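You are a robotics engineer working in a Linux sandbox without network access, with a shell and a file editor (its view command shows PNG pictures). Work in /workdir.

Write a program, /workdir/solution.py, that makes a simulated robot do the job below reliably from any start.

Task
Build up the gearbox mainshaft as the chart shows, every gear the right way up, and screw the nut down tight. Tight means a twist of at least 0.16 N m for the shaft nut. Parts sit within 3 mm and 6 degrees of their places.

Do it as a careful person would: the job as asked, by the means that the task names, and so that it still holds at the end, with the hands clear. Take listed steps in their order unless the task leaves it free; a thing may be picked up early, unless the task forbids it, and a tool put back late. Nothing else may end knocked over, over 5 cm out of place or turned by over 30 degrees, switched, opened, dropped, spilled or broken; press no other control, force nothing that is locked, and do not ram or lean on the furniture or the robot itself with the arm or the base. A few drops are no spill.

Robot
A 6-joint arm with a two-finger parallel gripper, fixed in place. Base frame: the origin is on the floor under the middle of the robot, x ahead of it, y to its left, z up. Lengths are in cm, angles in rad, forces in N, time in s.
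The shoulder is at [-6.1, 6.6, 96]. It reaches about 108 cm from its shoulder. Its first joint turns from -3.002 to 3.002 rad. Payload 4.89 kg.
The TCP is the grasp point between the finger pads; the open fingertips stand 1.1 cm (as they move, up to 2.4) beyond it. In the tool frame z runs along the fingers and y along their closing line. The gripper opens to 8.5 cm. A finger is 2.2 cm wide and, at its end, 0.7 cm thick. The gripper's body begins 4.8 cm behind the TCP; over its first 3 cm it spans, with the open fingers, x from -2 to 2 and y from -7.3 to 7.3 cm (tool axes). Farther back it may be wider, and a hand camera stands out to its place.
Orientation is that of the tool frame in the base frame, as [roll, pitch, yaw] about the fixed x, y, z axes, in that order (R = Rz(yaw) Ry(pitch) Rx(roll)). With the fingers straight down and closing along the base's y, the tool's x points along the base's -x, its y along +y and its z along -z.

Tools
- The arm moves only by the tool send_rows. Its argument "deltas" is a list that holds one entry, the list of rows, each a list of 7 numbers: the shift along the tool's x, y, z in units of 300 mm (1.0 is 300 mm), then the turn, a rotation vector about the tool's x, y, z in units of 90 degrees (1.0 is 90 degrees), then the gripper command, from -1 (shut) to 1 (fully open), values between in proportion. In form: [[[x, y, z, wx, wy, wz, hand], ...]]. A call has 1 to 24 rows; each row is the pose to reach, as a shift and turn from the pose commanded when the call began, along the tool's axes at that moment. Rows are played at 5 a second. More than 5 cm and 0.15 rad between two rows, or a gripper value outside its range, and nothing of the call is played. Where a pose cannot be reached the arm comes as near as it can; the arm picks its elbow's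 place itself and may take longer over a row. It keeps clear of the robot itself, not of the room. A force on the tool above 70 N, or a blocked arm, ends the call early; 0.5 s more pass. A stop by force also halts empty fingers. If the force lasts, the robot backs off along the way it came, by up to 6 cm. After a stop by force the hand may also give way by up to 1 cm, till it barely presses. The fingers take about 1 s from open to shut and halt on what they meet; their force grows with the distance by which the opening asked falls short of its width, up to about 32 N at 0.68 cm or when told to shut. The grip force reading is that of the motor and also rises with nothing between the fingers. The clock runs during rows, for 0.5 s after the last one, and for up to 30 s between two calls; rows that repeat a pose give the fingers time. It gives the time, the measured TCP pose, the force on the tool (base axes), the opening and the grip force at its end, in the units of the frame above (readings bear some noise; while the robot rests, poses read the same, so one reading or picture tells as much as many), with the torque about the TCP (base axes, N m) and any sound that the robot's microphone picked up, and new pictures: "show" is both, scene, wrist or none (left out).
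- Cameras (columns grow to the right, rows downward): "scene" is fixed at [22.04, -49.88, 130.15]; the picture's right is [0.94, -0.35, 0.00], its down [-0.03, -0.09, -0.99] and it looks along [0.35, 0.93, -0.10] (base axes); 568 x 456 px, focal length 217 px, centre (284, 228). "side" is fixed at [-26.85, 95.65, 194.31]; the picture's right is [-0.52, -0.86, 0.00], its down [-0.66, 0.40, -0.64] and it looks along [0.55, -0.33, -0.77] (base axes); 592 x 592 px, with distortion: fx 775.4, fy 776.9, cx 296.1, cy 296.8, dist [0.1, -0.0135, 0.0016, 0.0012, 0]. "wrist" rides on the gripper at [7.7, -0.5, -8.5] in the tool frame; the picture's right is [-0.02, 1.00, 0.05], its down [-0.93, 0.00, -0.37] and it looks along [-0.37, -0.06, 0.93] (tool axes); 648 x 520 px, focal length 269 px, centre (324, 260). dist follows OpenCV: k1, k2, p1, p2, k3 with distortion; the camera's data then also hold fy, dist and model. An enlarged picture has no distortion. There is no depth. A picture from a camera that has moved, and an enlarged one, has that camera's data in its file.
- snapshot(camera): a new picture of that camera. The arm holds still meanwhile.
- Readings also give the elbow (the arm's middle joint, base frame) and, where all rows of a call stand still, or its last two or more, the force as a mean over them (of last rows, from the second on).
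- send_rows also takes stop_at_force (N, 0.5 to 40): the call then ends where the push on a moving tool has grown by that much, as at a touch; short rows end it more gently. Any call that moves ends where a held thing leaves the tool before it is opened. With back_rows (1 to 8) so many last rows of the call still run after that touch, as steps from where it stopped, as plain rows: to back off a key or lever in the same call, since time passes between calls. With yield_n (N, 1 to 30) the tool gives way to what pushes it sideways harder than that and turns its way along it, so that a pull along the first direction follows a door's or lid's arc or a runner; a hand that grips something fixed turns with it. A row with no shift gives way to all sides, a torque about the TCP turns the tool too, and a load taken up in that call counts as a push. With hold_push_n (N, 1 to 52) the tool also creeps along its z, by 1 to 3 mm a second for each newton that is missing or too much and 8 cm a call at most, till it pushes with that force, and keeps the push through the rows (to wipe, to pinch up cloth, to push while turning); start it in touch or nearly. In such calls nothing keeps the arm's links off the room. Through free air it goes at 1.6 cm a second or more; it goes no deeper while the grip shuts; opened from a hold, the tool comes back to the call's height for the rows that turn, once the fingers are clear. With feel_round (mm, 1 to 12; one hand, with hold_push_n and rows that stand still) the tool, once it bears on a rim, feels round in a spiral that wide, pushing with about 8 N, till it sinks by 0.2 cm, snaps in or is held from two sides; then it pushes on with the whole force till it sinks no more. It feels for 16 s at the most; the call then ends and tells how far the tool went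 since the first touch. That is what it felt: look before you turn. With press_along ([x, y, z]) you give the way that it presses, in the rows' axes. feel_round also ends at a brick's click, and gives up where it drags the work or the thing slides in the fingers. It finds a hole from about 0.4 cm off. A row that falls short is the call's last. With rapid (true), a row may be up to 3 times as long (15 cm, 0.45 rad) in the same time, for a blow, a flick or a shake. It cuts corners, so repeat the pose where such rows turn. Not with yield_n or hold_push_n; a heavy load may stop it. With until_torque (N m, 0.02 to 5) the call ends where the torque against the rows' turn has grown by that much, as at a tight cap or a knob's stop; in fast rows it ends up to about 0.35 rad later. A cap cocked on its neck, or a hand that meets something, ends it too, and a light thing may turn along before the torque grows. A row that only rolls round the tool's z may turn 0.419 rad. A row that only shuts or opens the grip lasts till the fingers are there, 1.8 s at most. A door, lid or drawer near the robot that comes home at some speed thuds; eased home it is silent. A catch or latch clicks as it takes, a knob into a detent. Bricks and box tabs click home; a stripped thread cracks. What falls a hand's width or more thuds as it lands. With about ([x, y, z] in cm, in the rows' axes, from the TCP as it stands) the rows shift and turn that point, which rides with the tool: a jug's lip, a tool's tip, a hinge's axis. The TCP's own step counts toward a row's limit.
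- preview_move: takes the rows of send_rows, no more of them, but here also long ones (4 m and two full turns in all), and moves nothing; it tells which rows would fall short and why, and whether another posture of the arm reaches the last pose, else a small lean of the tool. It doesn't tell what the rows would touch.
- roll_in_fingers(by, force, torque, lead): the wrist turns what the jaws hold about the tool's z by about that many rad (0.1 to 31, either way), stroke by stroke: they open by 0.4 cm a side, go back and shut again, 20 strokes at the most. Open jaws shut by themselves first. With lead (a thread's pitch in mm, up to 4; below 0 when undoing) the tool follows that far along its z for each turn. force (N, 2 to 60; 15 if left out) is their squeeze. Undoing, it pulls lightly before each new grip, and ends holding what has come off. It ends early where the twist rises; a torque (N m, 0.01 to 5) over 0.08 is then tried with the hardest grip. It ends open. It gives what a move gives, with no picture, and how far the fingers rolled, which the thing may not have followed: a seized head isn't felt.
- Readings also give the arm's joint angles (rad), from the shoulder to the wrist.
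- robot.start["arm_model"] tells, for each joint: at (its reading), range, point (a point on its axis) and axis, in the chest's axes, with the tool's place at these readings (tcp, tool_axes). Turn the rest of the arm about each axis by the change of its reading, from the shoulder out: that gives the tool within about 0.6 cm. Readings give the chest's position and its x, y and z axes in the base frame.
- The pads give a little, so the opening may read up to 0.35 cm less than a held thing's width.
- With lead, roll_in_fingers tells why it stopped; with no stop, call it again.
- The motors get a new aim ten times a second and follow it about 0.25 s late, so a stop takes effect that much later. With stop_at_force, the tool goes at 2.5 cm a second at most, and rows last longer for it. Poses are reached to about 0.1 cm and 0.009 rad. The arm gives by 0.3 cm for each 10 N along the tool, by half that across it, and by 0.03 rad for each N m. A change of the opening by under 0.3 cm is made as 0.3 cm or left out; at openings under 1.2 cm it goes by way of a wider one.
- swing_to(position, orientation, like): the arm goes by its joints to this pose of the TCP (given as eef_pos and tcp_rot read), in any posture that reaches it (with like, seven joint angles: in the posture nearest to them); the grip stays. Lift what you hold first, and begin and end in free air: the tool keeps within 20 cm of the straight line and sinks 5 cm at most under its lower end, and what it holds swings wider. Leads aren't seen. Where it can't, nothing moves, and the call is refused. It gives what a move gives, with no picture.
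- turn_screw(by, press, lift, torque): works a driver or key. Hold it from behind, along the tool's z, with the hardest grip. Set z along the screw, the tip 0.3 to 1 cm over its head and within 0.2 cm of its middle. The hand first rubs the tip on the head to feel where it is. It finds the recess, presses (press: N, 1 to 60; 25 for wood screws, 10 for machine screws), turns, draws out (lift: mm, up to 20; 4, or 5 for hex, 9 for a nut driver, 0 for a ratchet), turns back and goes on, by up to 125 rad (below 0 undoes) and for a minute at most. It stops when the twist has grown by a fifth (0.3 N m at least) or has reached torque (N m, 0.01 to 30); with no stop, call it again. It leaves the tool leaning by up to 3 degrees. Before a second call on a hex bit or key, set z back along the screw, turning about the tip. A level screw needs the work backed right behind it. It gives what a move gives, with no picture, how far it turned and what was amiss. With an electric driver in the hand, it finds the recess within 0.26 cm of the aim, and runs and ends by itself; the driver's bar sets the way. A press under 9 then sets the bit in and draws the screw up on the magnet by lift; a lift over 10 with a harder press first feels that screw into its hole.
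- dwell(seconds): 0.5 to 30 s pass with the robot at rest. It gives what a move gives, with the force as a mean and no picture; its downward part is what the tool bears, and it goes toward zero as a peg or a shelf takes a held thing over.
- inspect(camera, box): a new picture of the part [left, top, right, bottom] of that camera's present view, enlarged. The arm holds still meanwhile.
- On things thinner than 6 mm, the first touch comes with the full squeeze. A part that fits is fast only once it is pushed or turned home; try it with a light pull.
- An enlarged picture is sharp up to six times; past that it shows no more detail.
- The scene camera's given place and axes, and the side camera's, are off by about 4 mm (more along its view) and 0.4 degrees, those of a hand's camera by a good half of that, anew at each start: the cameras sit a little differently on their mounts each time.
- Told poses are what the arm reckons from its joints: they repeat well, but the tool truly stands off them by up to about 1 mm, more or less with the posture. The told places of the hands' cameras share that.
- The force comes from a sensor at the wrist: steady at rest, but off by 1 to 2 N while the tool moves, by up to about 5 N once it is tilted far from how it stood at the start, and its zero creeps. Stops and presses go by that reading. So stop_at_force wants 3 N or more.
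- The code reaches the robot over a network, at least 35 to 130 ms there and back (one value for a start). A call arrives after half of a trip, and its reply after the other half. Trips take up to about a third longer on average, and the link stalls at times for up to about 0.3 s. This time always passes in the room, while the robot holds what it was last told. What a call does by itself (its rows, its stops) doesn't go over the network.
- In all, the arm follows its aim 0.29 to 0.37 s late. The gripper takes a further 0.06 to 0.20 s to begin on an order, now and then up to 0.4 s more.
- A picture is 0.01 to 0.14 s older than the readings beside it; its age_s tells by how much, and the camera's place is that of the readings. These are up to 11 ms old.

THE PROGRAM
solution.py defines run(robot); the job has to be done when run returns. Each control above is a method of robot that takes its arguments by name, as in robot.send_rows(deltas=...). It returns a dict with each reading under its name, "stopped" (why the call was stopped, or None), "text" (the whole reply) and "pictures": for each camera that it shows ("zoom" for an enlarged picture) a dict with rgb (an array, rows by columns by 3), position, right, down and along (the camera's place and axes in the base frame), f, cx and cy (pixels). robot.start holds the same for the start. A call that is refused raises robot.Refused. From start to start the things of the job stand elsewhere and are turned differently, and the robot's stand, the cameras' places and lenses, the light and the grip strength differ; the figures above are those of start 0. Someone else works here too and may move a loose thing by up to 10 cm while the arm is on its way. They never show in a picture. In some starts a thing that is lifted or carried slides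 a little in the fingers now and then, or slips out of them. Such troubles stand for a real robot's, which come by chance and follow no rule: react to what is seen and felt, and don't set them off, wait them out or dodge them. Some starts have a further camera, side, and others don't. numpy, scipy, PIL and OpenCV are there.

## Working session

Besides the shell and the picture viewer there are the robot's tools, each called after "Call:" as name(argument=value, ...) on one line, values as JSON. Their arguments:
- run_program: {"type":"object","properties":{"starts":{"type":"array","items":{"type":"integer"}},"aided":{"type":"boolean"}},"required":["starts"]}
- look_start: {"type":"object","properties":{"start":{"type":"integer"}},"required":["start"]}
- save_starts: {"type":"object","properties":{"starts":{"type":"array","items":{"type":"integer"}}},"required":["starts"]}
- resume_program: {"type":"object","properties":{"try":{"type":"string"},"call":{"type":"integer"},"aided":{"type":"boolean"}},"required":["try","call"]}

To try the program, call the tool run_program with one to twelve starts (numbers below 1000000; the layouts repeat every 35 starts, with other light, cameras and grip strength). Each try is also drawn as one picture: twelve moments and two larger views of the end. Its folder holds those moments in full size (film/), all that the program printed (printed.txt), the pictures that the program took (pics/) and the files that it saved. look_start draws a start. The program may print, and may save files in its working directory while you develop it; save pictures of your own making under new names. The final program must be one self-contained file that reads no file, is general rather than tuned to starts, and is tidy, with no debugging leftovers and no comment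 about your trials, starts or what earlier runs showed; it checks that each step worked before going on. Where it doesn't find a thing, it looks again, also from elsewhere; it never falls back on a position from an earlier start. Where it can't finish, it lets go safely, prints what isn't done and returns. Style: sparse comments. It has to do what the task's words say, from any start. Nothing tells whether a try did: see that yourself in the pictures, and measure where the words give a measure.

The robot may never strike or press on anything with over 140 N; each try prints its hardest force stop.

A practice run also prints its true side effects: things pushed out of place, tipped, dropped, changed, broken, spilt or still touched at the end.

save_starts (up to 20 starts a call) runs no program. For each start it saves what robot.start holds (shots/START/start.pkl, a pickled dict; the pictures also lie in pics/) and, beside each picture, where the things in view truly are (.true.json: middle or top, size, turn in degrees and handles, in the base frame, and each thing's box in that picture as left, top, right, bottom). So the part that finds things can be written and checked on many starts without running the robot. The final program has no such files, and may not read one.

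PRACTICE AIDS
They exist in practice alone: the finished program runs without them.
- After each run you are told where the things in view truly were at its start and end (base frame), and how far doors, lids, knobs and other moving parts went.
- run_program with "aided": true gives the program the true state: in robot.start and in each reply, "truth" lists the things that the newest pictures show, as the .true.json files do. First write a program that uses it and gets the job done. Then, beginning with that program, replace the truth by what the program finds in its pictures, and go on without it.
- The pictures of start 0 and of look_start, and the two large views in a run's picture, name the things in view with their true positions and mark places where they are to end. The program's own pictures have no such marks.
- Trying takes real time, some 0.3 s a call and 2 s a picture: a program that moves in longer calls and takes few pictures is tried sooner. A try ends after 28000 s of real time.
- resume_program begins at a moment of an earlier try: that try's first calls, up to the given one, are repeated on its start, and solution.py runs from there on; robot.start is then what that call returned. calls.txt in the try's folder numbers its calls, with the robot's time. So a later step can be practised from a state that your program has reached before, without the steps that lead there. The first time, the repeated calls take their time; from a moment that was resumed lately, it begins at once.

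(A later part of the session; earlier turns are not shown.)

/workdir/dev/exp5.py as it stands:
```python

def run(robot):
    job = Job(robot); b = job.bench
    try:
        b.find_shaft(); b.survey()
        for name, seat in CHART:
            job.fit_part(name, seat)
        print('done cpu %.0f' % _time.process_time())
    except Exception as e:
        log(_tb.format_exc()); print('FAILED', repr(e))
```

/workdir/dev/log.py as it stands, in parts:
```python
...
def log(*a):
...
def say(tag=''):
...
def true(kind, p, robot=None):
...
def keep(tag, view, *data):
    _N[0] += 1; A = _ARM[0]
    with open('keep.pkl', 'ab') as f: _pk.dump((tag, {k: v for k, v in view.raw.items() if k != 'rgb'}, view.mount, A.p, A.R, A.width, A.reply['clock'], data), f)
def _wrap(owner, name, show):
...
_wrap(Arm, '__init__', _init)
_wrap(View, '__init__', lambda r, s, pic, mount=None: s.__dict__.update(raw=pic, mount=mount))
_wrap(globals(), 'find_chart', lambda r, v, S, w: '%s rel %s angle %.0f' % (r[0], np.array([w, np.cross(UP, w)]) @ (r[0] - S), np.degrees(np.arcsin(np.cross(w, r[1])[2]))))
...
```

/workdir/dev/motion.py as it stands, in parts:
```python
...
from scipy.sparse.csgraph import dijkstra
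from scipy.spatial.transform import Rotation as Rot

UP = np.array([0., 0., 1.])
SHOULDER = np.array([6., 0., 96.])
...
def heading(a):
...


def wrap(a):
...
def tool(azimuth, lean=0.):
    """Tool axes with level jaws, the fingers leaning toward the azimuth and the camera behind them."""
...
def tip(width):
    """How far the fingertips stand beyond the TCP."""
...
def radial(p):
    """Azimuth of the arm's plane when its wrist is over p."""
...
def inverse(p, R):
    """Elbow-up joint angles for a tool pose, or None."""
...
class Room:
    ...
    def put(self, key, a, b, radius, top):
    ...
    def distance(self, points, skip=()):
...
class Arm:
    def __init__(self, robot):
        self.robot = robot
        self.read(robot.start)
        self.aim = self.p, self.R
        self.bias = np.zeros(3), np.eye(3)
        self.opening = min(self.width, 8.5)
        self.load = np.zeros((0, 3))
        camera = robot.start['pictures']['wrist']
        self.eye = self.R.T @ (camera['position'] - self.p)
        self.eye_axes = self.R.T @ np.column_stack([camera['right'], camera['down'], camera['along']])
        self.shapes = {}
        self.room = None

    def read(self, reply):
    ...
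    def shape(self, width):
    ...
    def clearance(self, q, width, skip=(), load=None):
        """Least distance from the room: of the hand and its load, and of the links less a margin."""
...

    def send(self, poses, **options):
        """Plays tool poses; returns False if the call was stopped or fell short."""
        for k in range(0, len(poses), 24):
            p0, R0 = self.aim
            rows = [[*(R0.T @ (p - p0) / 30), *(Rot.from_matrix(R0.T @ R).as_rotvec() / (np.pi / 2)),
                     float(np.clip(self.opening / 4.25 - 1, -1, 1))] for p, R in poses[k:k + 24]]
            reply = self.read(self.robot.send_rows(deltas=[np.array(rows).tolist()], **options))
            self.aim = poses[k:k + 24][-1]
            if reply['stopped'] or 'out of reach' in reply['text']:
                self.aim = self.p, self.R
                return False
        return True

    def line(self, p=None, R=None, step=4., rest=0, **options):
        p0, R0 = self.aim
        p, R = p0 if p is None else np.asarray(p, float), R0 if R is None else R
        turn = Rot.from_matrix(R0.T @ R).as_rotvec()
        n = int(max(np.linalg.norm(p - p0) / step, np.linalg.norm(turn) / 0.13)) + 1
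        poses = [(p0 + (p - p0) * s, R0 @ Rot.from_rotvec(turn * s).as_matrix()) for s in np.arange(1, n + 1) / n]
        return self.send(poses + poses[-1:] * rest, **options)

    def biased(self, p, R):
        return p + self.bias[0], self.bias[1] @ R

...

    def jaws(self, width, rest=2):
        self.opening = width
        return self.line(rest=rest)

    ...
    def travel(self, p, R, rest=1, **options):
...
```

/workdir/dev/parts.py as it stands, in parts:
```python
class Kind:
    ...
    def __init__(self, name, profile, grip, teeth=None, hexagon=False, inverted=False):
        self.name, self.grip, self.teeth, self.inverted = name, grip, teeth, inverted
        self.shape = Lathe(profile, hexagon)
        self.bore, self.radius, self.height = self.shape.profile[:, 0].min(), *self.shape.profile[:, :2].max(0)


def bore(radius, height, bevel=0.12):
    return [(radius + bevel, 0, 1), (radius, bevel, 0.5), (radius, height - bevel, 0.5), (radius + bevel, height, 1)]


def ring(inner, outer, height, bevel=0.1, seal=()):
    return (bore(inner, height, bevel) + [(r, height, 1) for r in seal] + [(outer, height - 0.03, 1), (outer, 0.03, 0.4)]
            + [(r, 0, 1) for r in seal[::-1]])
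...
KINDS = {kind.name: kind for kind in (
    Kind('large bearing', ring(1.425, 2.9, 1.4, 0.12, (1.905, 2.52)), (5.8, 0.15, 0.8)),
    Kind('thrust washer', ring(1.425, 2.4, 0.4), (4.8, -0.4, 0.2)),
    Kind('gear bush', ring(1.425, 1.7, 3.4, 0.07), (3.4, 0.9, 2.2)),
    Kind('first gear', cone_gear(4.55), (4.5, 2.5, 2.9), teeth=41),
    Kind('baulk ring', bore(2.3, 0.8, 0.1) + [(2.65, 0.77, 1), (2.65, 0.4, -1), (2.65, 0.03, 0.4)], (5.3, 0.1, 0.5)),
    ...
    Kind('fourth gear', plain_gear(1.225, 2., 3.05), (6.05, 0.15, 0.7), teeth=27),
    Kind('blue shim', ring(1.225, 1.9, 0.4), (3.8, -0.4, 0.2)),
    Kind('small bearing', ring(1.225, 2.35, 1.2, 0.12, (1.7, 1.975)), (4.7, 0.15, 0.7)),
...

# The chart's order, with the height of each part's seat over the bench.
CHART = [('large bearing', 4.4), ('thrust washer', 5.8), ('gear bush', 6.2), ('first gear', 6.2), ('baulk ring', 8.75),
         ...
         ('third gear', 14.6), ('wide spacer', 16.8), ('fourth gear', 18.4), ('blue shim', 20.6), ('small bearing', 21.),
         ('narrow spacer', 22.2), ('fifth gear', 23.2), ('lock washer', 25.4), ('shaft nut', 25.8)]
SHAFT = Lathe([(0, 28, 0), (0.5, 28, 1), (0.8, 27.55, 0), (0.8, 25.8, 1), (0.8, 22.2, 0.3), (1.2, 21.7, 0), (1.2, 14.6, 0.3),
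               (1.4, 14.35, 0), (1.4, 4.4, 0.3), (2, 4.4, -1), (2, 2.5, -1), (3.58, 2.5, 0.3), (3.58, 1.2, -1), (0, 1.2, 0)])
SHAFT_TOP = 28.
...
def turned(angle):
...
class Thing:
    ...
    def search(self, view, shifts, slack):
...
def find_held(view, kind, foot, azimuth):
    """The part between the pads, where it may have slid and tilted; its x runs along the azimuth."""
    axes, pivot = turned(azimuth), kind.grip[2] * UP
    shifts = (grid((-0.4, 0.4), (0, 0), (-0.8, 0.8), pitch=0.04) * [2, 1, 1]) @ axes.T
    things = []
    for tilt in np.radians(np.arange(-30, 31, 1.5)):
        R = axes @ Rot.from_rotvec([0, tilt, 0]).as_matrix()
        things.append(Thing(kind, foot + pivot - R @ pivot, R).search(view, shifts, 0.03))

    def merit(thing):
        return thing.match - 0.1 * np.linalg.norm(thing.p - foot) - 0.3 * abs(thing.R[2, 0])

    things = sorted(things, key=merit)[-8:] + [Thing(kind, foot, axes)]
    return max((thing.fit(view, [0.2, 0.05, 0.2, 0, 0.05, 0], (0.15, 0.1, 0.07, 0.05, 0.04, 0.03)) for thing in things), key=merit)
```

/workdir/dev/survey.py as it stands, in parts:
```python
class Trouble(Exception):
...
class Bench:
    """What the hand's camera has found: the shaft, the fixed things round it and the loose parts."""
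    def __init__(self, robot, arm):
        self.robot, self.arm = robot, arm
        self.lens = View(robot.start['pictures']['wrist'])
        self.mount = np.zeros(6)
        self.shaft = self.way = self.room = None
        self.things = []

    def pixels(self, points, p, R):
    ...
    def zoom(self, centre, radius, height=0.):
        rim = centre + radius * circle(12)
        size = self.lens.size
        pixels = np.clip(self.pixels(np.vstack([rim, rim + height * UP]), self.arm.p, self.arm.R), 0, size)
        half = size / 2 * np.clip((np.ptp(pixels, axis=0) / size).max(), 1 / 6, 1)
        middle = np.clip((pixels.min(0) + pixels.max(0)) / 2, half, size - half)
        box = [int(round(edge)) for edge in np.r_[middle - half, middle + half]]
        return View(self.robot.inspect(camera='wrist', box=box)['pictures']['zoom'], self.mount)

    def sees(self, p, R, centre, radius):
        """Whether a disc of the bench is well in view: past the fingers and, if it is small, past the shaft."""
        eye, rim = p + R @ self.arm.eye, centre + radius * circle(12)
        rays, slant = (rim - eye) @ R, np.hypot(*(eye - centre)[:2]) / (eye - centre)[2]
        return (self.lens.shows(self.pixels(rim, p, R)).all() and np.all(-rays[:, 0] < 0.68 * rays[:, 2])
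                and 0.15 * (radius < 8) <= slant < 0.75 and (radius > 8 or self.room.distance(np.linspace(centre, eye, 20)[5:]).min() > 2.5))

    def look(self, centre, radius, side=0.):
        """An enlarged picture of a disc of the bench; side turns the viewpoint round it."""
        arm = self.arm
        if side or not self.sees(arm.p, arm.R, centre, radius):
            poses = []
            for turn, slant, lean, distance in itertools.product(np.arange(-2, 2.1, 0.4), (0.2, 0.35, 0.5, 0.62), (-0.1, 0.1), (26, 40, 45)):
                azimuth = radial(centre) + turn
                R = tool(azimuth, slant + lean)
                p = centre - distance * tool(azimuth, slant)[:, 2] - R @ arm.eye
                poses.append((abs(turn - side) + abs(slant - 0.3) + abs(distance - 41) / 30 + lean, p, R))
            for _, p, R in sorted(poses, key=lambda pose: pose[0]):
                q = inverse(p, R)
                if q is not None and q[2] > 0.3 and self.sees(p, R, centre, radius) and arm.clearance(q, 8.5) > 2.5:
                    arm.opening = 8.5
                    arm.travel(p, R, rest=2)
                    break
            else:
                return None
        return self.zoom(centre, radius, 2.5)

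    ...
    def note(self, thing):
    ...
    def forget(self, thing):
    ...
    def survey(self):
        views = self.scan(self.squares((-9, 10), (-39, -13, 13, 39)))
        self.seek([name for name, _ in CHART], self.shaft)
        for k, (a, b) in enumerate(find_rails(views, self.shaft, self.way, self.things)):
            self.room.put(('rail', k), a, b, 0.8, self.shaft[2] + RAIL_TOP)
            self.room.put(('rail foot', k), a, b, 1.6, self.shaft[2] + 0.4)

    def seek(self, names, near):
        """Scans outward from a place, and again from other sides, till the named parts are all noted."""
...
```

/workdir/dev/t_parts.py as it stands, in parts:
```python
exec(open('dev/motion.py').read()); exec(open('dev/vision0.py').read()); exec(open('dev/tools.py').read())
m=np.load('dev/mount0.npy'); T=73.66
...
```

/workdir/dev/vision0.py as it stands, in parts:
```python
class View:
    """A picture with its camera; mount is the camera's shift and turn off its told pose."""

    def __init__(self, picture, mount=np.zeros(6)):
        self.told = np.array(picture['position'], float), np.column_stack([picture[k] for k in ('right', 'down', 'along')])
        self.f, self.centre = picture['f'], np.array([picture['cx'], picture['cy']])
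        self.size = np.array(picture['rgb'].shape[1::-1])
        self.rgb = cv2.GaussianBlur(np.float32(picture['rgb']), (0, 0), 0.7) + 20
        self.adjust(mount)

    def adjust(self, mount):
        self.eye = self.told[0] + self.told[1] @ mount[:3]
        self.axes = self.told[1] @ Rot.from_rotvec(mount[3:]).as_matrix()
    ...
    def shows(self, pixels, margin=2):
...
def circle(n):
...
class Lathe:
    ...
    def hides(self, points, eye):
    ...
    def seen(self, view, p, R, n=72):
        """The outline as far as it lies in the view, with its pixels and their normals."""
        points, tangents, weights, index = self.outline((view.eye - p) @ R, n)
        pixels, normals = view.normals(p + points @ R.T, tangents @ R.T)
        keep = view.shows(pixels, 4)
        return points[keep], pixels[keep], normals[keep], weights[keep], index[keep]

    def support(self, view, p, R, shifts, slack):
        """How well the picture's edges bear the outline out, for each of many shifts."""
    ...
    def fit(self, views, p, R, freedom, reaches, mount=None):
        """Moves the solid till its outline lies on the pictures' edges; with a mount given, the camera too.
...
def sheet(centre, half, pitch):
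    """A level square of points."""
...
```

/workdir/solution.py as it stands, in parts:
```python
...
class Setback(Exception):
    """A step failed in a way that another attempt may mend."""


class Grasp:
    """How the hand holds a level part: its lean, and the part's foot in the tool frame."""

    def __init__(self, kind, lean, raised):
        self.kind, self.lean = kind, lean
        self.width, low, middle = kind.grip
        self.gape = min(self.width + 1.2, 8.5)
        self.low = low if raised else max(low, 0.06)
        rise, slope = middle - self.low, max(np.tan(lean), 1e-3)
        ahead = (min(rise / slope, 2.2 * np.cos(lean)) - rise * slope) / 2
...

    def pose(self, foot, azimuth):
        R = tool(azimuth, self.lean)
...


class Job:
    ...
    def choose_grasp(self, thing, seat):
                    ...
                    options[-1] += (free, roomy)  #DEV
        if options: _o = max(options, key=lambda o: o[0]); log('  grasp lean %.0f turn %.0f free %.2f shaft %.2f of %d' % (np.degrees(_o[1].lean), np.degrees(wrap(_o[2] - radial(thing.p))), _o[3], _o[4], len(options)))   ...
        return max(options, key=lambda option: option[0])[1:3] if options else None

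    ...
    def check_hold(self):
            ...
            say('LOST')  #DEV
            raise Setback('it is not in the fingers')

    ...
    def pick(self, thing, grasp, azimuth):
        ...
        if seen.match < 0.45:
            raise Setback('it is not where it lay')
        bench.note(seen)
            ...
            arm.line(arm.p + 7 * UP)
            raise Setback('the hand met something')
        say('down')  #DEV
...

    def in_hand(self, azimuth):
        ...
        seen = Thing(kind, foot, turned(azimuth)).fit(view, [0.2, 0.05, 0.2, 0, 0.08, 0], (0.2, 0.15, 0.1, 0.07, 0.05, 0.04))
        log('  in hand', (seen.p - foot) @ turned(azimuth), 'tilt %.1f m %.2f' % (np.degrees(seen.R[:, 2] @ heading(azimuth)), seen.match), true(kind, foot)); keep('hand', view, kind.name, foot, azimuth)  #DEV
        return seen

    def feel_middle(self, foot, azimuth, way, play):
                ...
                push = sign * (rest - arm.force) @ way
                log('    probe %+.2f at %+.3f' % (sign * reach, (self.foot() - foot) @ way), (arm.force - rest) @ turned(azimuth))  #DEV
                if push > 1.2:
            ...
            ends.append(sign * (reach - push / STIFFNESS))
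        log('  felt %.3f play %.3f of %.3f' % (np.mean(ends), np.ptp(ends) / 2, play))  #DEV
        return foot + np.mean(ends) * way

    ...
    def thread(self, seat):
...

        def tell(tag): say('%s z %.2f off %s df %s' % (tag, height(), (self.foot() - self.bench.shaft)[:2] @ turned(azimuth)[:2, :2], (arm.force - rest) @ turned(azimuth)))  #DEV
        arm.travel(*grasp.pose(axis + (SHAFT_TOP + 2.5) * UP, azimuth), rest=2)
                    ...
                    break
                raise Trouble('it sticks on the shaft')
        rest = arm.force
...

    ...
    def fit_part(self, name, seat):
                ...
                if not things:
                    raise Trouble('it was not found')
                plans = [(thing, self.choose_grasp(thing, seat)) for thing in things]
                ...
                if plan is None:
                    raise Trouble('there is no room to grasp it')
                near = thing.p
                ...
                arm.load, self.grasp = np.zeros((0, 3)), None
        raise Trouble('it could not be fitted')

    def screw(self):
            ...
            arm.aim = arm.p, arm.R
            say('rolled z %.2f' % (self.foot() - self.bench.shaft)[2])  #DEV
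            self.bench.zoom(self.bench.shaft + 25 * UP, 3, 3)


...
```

```bash
cd /workdir && python3 - <<'E'
p='dev/motion.py'; s=open(p).read()
s=s.replace("        self.bias = np.zeros(3), np.eye(3)\n","")
a=s.index('    def biased'); b=s.index('    def jaws'); s=s[:a]+s[b:]
a=s.index('    def send('); b=s.index('    def line(')
s=s[:a]+'''    def send(self, poses, **options):
        """Plays tool poses; returns False if the call was stopped or fell short. Moves that feel for a touch are straight."""
        for k in range(0, len(poses), 24):
            p0, R0 = self.aim
            rows = [[*(R0.T @ (p - p0) / 30), *(Rot.from_matrix(R0.T @ R).as_rotvec() / (np.pi / 2)),
                     float(np.clip(self.opening / 4.25 - 1, -1, 1))] for p, R in poses[k:k + 24]]
            reply = self.read(self.robot.send_rows(deltas=[np.array(rows).tolist()], **options))
            p, R = self.aim = poses[k:k + 24][-1]
            if reply['stopped'] or 'out of reach' in reply['text']:
                way = (p - p0) / (np.linalg.norm(p - p0) + 1e-9)
                self.aim = (p0 + way * (way @ (self.p - p0)), R) if "on the row's line" in reply['text'] else (self.p, self.R)
                return False
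        return True

'''+s[b:]
open(p,'w').write(s)

p='dev/vision0.py'; s=open(p).read()
s=s.replace('''    """A picture with its camera; mount is the camera's shift and turn off its told pose."""

    def __init__(self, picture, mount=np.zeros(6)):
''','''    """A picture with its camera; mount is the camera's shift and turn off its told pose, and the shaft may hide things."""

    def __init__(self, picture, mount=np.zeros(6), shaft=None):
        self.shaft = shaft
''')
s=s.replace('''        keep = view.shows(pixels, 4)
''','''        keep = view.shows(pixels, 4)
        if view.shaft is not None and self is not SHAFT:
            keep &= ~SHAFT.hides(p + points @ R.T - view.shaft, view.eye - view.shaft)
''')
open(p,'w').write(s)

p='dev/parts.py'; s=open(p).read()
a=s.index('    things = sorted(things, key=merit)[-8:]')
s=s[:a]+'''    def best(things):
        return max((thing.fit(view, [0.2, 0.05, 0.2, 0, 0.05, 0], (0.15, 0.1, 0.07, 0.05, 0.04, 0.03)) for thing in things), key=merit)

    rough = best(sorted(things, key=merit)[-8:] + things[19:22] + [Thing(kind, foot, axes)])
    return best(Thing(kind, rough.p + step * (rough.p + pivot - view.eye), rough.R) for step in (-0.03, -0.015, 0, 0.015, 0.03))
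'''
open(p,'w').write(s)

p='dev/survey.py'; s=open(p).read()
s=s.replace("['pictures']['zoom'], self.mount)","['pictures']['zoom'], self.mount, self.shaft)")
s=s.replace("def sees(self, p, R, centre, radius):","def sees(self, p, R, centre, radius, flattest=0.75):")
s=s.replace("<= slant < 0.75 and","<= slant < flattest and")
s=s.replace("(0.2, 0.35, 0.5, 0.62), (-0.1, 0.1)","(0.2, 0.35, 0.5, 0.62, 0.75, 0.9), (-0.1, 0.1)")
s=s.replace("abs(turn - side) + abs(slant - 0.3) +","abs(turn - side) + abs(slant - 0.3) + 10 * max(slant - 0.62, 0) +")
s=s.replace("self.sees(p, R, centre, radius) and arm","self.sees(p, R, centre, radius, 1.3) and arm")
s=s.replace('''        self.things = []
''','''        self.things, self.places = [], []
''')
s=s.replace('''        for k, (a, b) in enumerate(find_rails''','''        self.places = [thing.p for thing in self.things]
        for k, (a, b) in enumerate(find_rails''')
s+='''
    def free_places(self, kind):
        """Places to lay a part down, with most room first: on a rail for a thin one, else amid where the parts lay."""
        places = np.array(self.places)
        if kind.height < 0.5:
            return [place for place in places if place[2] > self.shaft[2] + 0.6 and
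                    all(np.hypot(*(thing.p - place)[:2]) > thing.kind.radius + kind.radius + 0.5 for thing in self.things)]
        spots = sheet(self.shaft, 50, 2.).reshape(-1, 3)
        spots = spots[(Delaunay(places[:, :2]).find_simplex(spots[:, :2]) >= 0) & (np.abs(np.hypot(*(spots - SHOULDER)[:, :2].T) - 68) < 14)]

        def room(spot):
            approach = spot - np.arange(0, 17, 2)[:, None] * heading(radial(spot))
            return min((self.room.distance(approach, ('bench',)) - np.r_[max(kind.radius, 3) + 2, np.full(8, 4)]).min(),
                       np.linalg.norm(approach - self.shaft, axis=1).min() - 13)

        return sorted(spots[self.room.distance(spots, ('bench',)) > kind.radius + 1], key=room, reverse=True)[:25]
'''
open(p,'w').write(s)
p='dev/motion.py'; s=open(p).read()
s=s.replace("from scipy.spatial.transform","from scipy.spatial import Delaunay\nfrom scipy.spatial.transform")
open(p,'w').write(s)
p='dev/parts.py'; s=open(p).read()
s=s.replace("('shaft nut', 25.8)]","('shaft nut', 26.9)]\nNUT_HOME, NUT_PITCH, NUT_TORQUE = 26., 1.5, 0.3")
s=s.replace("with the height of each part's seat over the bench.","with the height over the bench at which each part comes to rest.")
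s=s.replace("(4.8, -0.4, 0.2)","(4.8, -0.5, 0.2)").replace("(3.8, -0.4, 0.2)","(3.8, -0.45, 0.2)")
open(p,'w').write(s)
p='dev/log.py'; s=open(p).read()
s=s.replace("pic, mount=None:","pic, mount=None, shaft=None:").replace("A.reply['clock'], data)","A.reply['clock'], data + (view.shaft,))")
open(p,'w').write(s)
E
cat > dev/job.py <<'E'


class Setback(Exception):
    """A step failed in a way that another attempt may mend."""


class Grasp:
    """How the hand holds a level part: its lean, and the part's foot in the tool frame."""

    def __init__(self, kind, lean, raised):
        self.kind, self.lean = kind, lean
        self.width, low, middle = kind.grip
        self.gape = min(self.width + 1.2, 8.5)
        self.low = low if raised else max(low, 0.03)
        rise, slope = middle - self.low, max(np.tan(lean), 1e-3)
        ahead = (min(rise / slope, 2.2 * np.cos(lean)) - rise * slope) / 2
        self.held = [1.1, 0, tip(self.width)] + np.array([ahead, 0, -self.low]) @ tool(0, lean)

    def pose(self, foot, azimuth):
        R = tool(azimuth, self.lean)
        return foot - R @ self.held, R


class Job:
    def __init__(self, robot):
        self.robot = robot
        self.arm = Arm(robot)
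        self.bench = Bench(robot, self.arm)
        self.grasp = None

    def shaft_clearance(self, grasp, seat):
        shaft, body = self.bench.shaft, self.arm.shape(grasp.width)
        p, R = grasp.pose(shaft, radial(shaft))
        body = p + body[body[:, 2] < -4.7] @ R.T
        return min(self.bench.room.distance(body + z * UP).min() for z in np.arange(seat - 0.2, SHAFT_TOP, 1.))

    def bench_clearance(self, grasp, foot, azimuth, thing=None):
        """Room for the hand on its way down to a part on the bench."""
        arm, skip = self.arm, ('bench', (thing, 0), (thing, 1))
        p, R = grasp.pose(foot, azimuth)
        qs = [inverse(p + rise * UP, R) for rise in (0, 3, 7)]
        if any(q is None or q[2] < 0.25 for q in qs):
            return -1.
        body = arm.shape(grasp.gape)
        return min(arm.clearance(qs[0], grasp.width, skip), *(arm.clearance(q, grasp.gape, skip) for q in qs),
                   (p + body[body[:, 2] < -4.7] @ R.T)[:, 2].min() - self.bench.shaft[2])

    def choose_grasp(self, thing, seat=None):
        """The grasp and azimuth with most room, at the part and, with a seat given, on the way down the shaft."""
        kind, options = thing.kind, []
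        raised = thing.p[2] > self.bench.shaft[2] + 0.6
        upright = kind.shape.hexagon or (kind.height < 0.5 and not raised)
        azimuths = (np.arctan2(thing.R[1, 0], thing.R[0, 0]) + np.radians(np.arange(0, 360, 60)) if kind.shape.hexagon else
                    radial(thing.p) + np.radians(np.arange(-154, 155, 7)))
        for lean in np.radians([0] if upright and seat else [0, 15, 25, 30, 35, 38, 40, 42, 44, 46]):
            grasp = Grasp(kind, lean, raised)
            roomy = self.shaft_clearance(grasp, seat) if seat else 1.
            for azimuth in azimuths if roomy > 0.4 else ():
                free = self.bench_clearance(grasp, thing.p, azimuth, thing)
                if free > (0.25 if seat else 0.):
                    merit = min(free, 1.5) + min(free, 0.6) + 1.5 * min(roomy, 1.1) - 0.15 * abs(wrap(azimuth - radial(thing.p)))
                    options.append((merit - lean * (0.2 if seat else 2.), grasp, azimuth))
                    options[-1] += (free, roomy)  #DEV
        if options: _o = max(options, key=lambda o: o[0]); log('  grasp lean %.0f turn %.0f free %.2f shaft %.2f of %d' % (np.degrees(_o[1].lean), np.degrees(wrap(_o[2] - radial(thing.p))), _o[3], _o[4], len(options)))  #DEV
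        return max(options, key=lambda option: option[0])[1:3] if options else None

    def holding(self):
        return self.grasp is not None and abs(self.arm.width - self.grasp.width + 0.15) < 0.45

    def check_hold(self):
        if not self.holding():
            say('LOST')  #DEV
            raise Setback('it is not in the fingers')

    def foot(self):
        return self.arm.p + self.arm.R @ self.grasp.held

    def carry(self, foot, azimuth):
        arrived = self.arm.travel(*self.grasp.pose(foot, azimuth))
        self.check_hold()
        if not arrived:
            say('NOT THERE')  #DEV
            raise Setback('the arm was stopped')

    def pick(self, thing, grasp, azimuth):
        arm, bench, kind = self.arm, self.bench, thing.kind
        arm.opening = grasp.gape
        arm.travel(*grasp.pose(thing.p + 7 * UP, azimuth), rest=4)
        view = bench.zoom(thing.p, kind.radius + 1, kind.height)
        seen = Thing(kind, thing.p, thing.R).search(view, sheet(np.zeros(3), 0.8, 0.08).reshape(-1, 3), 0.05)
        seen.fit(view, seen.play(0.1), (0.12, 0.08, 0.05, 0.04))
        log('  look', seen.p - thing.p, 'm %.2f' % seen.match, true(kind, seen.p))  #DEV
        bench.forget(thing)
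        if seen.match < 0.5 or np.linalg.norm(seen.p - thing.p) > 0.6:
            raise Setback('it is not where it lay')
        arm.line(*grasp.pose(seen.p + (max(kind.height - grasp.low, 3) + 0.6) * UP, azimuth), step=2.)
        if not arm.line(*grasp.pose(seen.p - 0.03 * UP, azimuth), step=0.4, stop_at_force=8) and (arm.p + arm.R @ grasp.held - seen.p)[2] > 0.2:
            say('bumped')  #DEV
            arm.line(*grasp.pose(seen.p + 7 * UP, azimuth))
            raise Setback('the hand met something')
        say('down %s' % ((arm.p + arm.R @ grasp.held - seen.p) @ turned(azimuth)))  #DEV
        self.close(grasp)
        arm.line(arm.aim[0] + 6.5 * UP, step=2.)
        say('lifted')  #DEV
        self.check_hold()

    def close(self, grasp):
        arm, self.grasp = self.arm, grasp
        arm.jaws(grasp.width - 1.)
        arm.load = grasp.held + grasp.kind.radius * circle(12) @ arm.R
        say('shut')  #DEV
        self.check_hold()

    def let_go(self, away):
        arm = self.arm
        arm.jaws(self.grasp.gape, rest=1)
        arm.load, self.grasp = np.zeros((0, 3)), None
        arm.line(arm.aim[0] + 7 * away, step=2., rest=2)

    def look_in_hand(self, azimuth):
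        """Corrects the grasp by how the part is seen to sit between the pads."""
        arm, grasp, kind, foot = self.arm, self.grasp, self.grasp.kind, self.foot()
        view = self.bench.zoom(foot - 0.5 * UP, kind.radius + 0.5, kind.height + 1)
        seen = find_held(view, kind, foot, azimuth)
        tilt = np.arcsin(seen.R[:, 2] @ heading(azimuth))
        log('  in hand', (seen.p - foot) @ turned(azimuth), 'tilt %.1f m %.2f' % (np.degrees(tilt), seen.match), true(kind, foot), 'SLID' * bool(np.linalg.norm(seen.p - foot) > .2 or abs(tilt) > .03)); keep('hand', view, kind.name, foot, azimuth)  #DEV
        if seen.match > 0.55:
            grasp.held = (seen.p - arm.p) @ arm.R
            grasp.low -= (seen.p - foot)[2]
            grasp.lean += tilt * (abs(tilt) > 0.025)

    def sink(self, base, azimuth, goal, gentle=()):
        """Lowers the part's foot to a height over the base, slowly near the gentle heights; False at a touch."""
        arm = self.arm
        heights = [(arm.aim[0] + arm.aim[1] @ self.grasp.held - base)[2]]
        start = self.grasp.pose(base + heights[0] * UP, azimuth)
        if np.linalg.norm(start[0] - arm.aim[0]) > 0.01:
            arm.line(*start, step=0.3)
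        while heights[-1] > goal:
            z = heights[-1]
            heights.append(max(goal, z - 2, *(min(z - 0.1, mark + 0.35) for mark in gentle if z > mark - 0.3)))
        through = arm.send([self.grasp.pose(base + z * UP, azimuth) for z in heights[1:] + heights[-1:] * 2], stop_at_force=4.5)
        say('%s z %.2f off %s' % ('sank' if through else 'STOP', (self.foot() - base)[2], ((self.foot() - base) @ turned(azimuth))[:2]))  #DEV
        self.check_hold()
        return through

    def feel_middle(self, foot, azimuth, play):
        """Touches the shaft with the near and the far side of the bore; returns the shift to midway between."""
        arm, way, ends, rest = self.arm, heading(azimuth), [], self.arm.force
        for sign in (1, -1):
            for reach in np.arange(play + 0.1, play + 0.6, 0.1):
                arm.line(*self.grasp.pose(foot + sign * reach * way, azimuth), step=0.3, rest=2)
                self.check_hold()
                log('    probe %+.2f at %+.3f' % (sign * reach, (self.foot() - foot) @ way), (arm.force - rest) @ turned(azimuth))  #DEV
                if sign * (rest - arm.force) @ way > 1.5:
                    break
            ends.append((self.foot() - foot) @ way)
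        log('  felt %.3f play %.3f of %.3f' % (np.mean(ends), np.ptp(ends) / 2, play))  #DEV
        return np.mean(ends) * way

    def thread(self, seat):
        """Carries the held part over the shaft's tip and centres it above the step that fills its bore."""
        kind, axis, azimuth = self.grasp.kind, self.bench.shaft, radial(self.bench.shaft)
        self.carry(axis + (SHAFT_TOP + 2.5) * UP, azimuth)
        self.arm.line(self.arm.aim[0] - 1.2 * UP, rest=2)
        self.check_hold()
        self.look_in_hand(azimuth)
        self.check_room(seat)
        entry, play = kind.entry(seat)
        if play:
            self.sink(axis, azimuth, entry + 0.9)
            self.look_in_hand(azimuth)
            self.check_room(seat)
            if (self.foot() - axis)[2] < entry + 1.5 or self.sink(axis, azimuth, entry + 0.9):
                axis = axis + self.feel_middle(axis + (entry + 0.9) * UP, azimuth, play)
        self.slide_home(axis, seat)

    def check_room(self, seat):
        if self.shaft_clearance(self.grasp, seat) < 0.1 or (self.grasp.kind.shape.hexagon and abs(self.grasp.lean) > 0.2):
            raise Setback('it has shifted too far in the fingers')

    def slide_home(self, axis, seat):
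        arm, grasp, azimuth = self.arm, self.grasp, radial(self.bench.shaft)
        entry = grasp.kind.entry(seat)[0]

        def landing():
            return seat + max(-grasp.low, 0.2 * (grasp.kind.bore > 2))

        for _ in range(6):
            self.sink(axis, azimuth, seat - 0.5, (entry, landing(), seat - 0.2, (self.foot() - axis)[2] - 0.1))
            if (self.foot() - axis)[2] < landing() + 0.25:
                return
            self.look_in_hand(azimuth)
            height = (self.foot() - axis)[2]
            if height < landing() + 0.25:
                return
            self.check_room(seat)
            arm.line(*grasp.pose(axis + (height - 0.2) * UP, azimuth), step=0.2, rest=2)
            say('  pressed z %.2f off %s' % ((self.foot() - axis)[2], ((self.foot() - axis) @ turned(azimuth))[:2]))  #DEV
            axis = np.r_[self.foot()[:2], axis[2]]
            arm.line(*grasp.pose(axis + (height + 0.15) * UP, azimuth), step=0.2)
        raise Setback('it sticks on the shaft')

    def lay_down(self, seat):
        """Sets the held part down where it can be grasped afresh."""
        arm, bench, grasp, kind = self.arm, self.bench, self.grasp, self.grasp.kind
        if np.hypot(*(self.foot() - bench.shaft)[:2]) < 3:
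            arm.line(arm.aim[0] + max(SHAFT_TOP + 3 - (self.foot() - bench.shaft)[2], 0) * UP, stop_at_force=25)
            self.check_hold()
            if (self.foot() - bench.shaft)[2] < SHAFT_TOP + 2:
                raise Setback('it sticks on the shaft')
        for place in bench.free_places(kind):
            free, azimuth = max((min(self.bench_clearance(grasp, place, radial(place) + turn), 1.5) - 0.05 * abs(turn), radial(place) + turn)
                                for turn in np.radians(np.arange(-140, 141, 7)))
            laid = Thing(kind, place, turned(azimuth))
            if free > 0.1 and self.choose_grasp(laid, seat):
                log('  lay down at', place)  #DEV
                self.carry(place + 6.5 * UP, azimuth)
                self.look_in_hand(azimuth) if 0 else None  #DEV
                self.sink(place, azimuth, -0.6, (0, -0.3))
                self.let_go(UP)
                bench.note(laid)
                return
        raise Trouble('there is no free place to lay it down')

    def on_shaft(self, kind, height):
        """The part as it is seen near a height on the shaft."""
        place = self.bench.shaft + height * UP
        view = self.bench.zoom(place - 0.5 * UP, kind.radius + 1, kind.height + 2)
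        things = [Thing(kind, place + rise * UP, turned(angle)).fit(view, [0.1, 0.1, 0.2, 0, 0, kind.shape.hexagon], (0.2, 0.12, 0.08, 0.05, 0.04))
                  for rise in (0, 0.3, 0.6, 0.9) for angle in np.radians([0, 15, 30, 45] if kind.shape.hexagon else [0])]
        seen = max(things, key=lambda thing: thing.match)
        log('  SEATED', seen.p - place, 'm %.2f' % seen.match, [(round(float((t.p - place)[2]), 2), round(float(t.match), 2)) for t in things[:4]], true(kind, place)); keep('seat', view, kind.name, place, 0)  #DEV
        return seen

    def fit_part(self, name, seat):
        arm, bench, kind, near = self.arm, self.bench, KINDS[name], self.bench.shaft
        for _ in range(7):
            log('=====', name, seat)  #DEV
            try:
                if self.holding():
                    self.lay_down(seat)
                bench.seek([name], near)
                things = [thing for thing in bench.things if thing.kind.name == name]
                if not things:
                    raise Trouble('it was not found')
                for direct, thing in itertools.product((seat, None), things):
                    plan = self.choose_grasp(thing, direct)
                    if plan:
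                        break
                else:
                    raise Trouble('there is no room to grasp it')
                if thing.kind.inverted:
                    raise Trouble('it lies upside down')
                near = thing.p
                self.pick(thing, *plan)
                if not direct:
                    continue
                self.thread(seat)
                if kind.shape.hexagon:
                    self.tighten()
                self.let_go(-arm.R[:, 2])
                self.on_shaft(kind, seat - 0.9 * kind.shape.hexagon)
                bench.room.put((name, seat), bench.shaft, bench.shaft, kind.radius, bench.shaft[2] + seat + kind.height)
                return
            except Setback as setback:
                log('SETBACK', setback); print('setback', name, setback)  #DEV
                if self.grasp and not self.holding():
                    near = self.foot()
                    self.let_go(-arm.R[:, 2] if np.hypot(*(near - bench.shaft)[:2]) < 3 else UP)
                    log('   lost at', near, 'now', true(kind, near, self.robot))  #DEV
        raise Trouble('it could not be fitted')

    def tighten(self):
        arm = self.arm
        for _ in range(4):
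            reply = arm.read(self.robot.roll_in_fingers(by=22, lead=NUT_PITCH, torque=NUT_TORQUE))
            arm.aim = arm.p, arm.R
            say('rolled z %.2f' % (self.foot() - self.bench.shaft)[2])  #DEV
            if 'twist' in reply['text']:
                break
E
python3 - <<'E'
p='/workdir/dev/parts.py'; s=open(p).read()
s=s.replace('''*self.shape.profile[:, :2].max(0)
''','''*self.shape.profile[:, :2].max(0)

    def entry(self, seat):
        """The height at which the bore gets snug, and its play on the shaft just above."""
        if self.bore < 1:
            return 27.55, 0.
        height = 21.7 if self.bore < 1.3 else 14.35 if self.bore < 1.5 else seat + (3.4 if self.bore < 2 else 0.55)
        return height, self.bore - (0.8 if height > 21 else 1.2 if height > 14 else 1.4)
''')
open(p,'w').write(s)
E
python3 dev/t_held.py '010_start[29]*' | grep -E 'SPREAD|^0'; sh build.sh exp5.py
```

```text
start27 118 large bearing  [ 0.04 -0.01 -0.02 -1.06  0.8 ] SPREAD [0.11 0.01 0.06]
start27 156 large bearing  [-0.1   0.01 -0.23  7.72  0.73] SPREAD [0.09 0.01 1.3 ]
start27 197 thrust washer  [ 0.03 -0.01 -0.02  0.05  0.79] SPREAD [0.06 0.01 0.03]
start27 743 third gear     [ 0.07  0.04  0.06 -0.12  0.79] SPREAD [0.25 0.02 8.7 ]
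start27 1053 narrow spacer  [ 0.12  0.02 -0.   -0.44  0.89] SPREAD [0.06 0.07 0.42]
start27 1132 lock washer    [0.05 0.03 0.02 0.29 0.87] SPREAD [0.11 0.08 0.47]
0.6240366697311401
```

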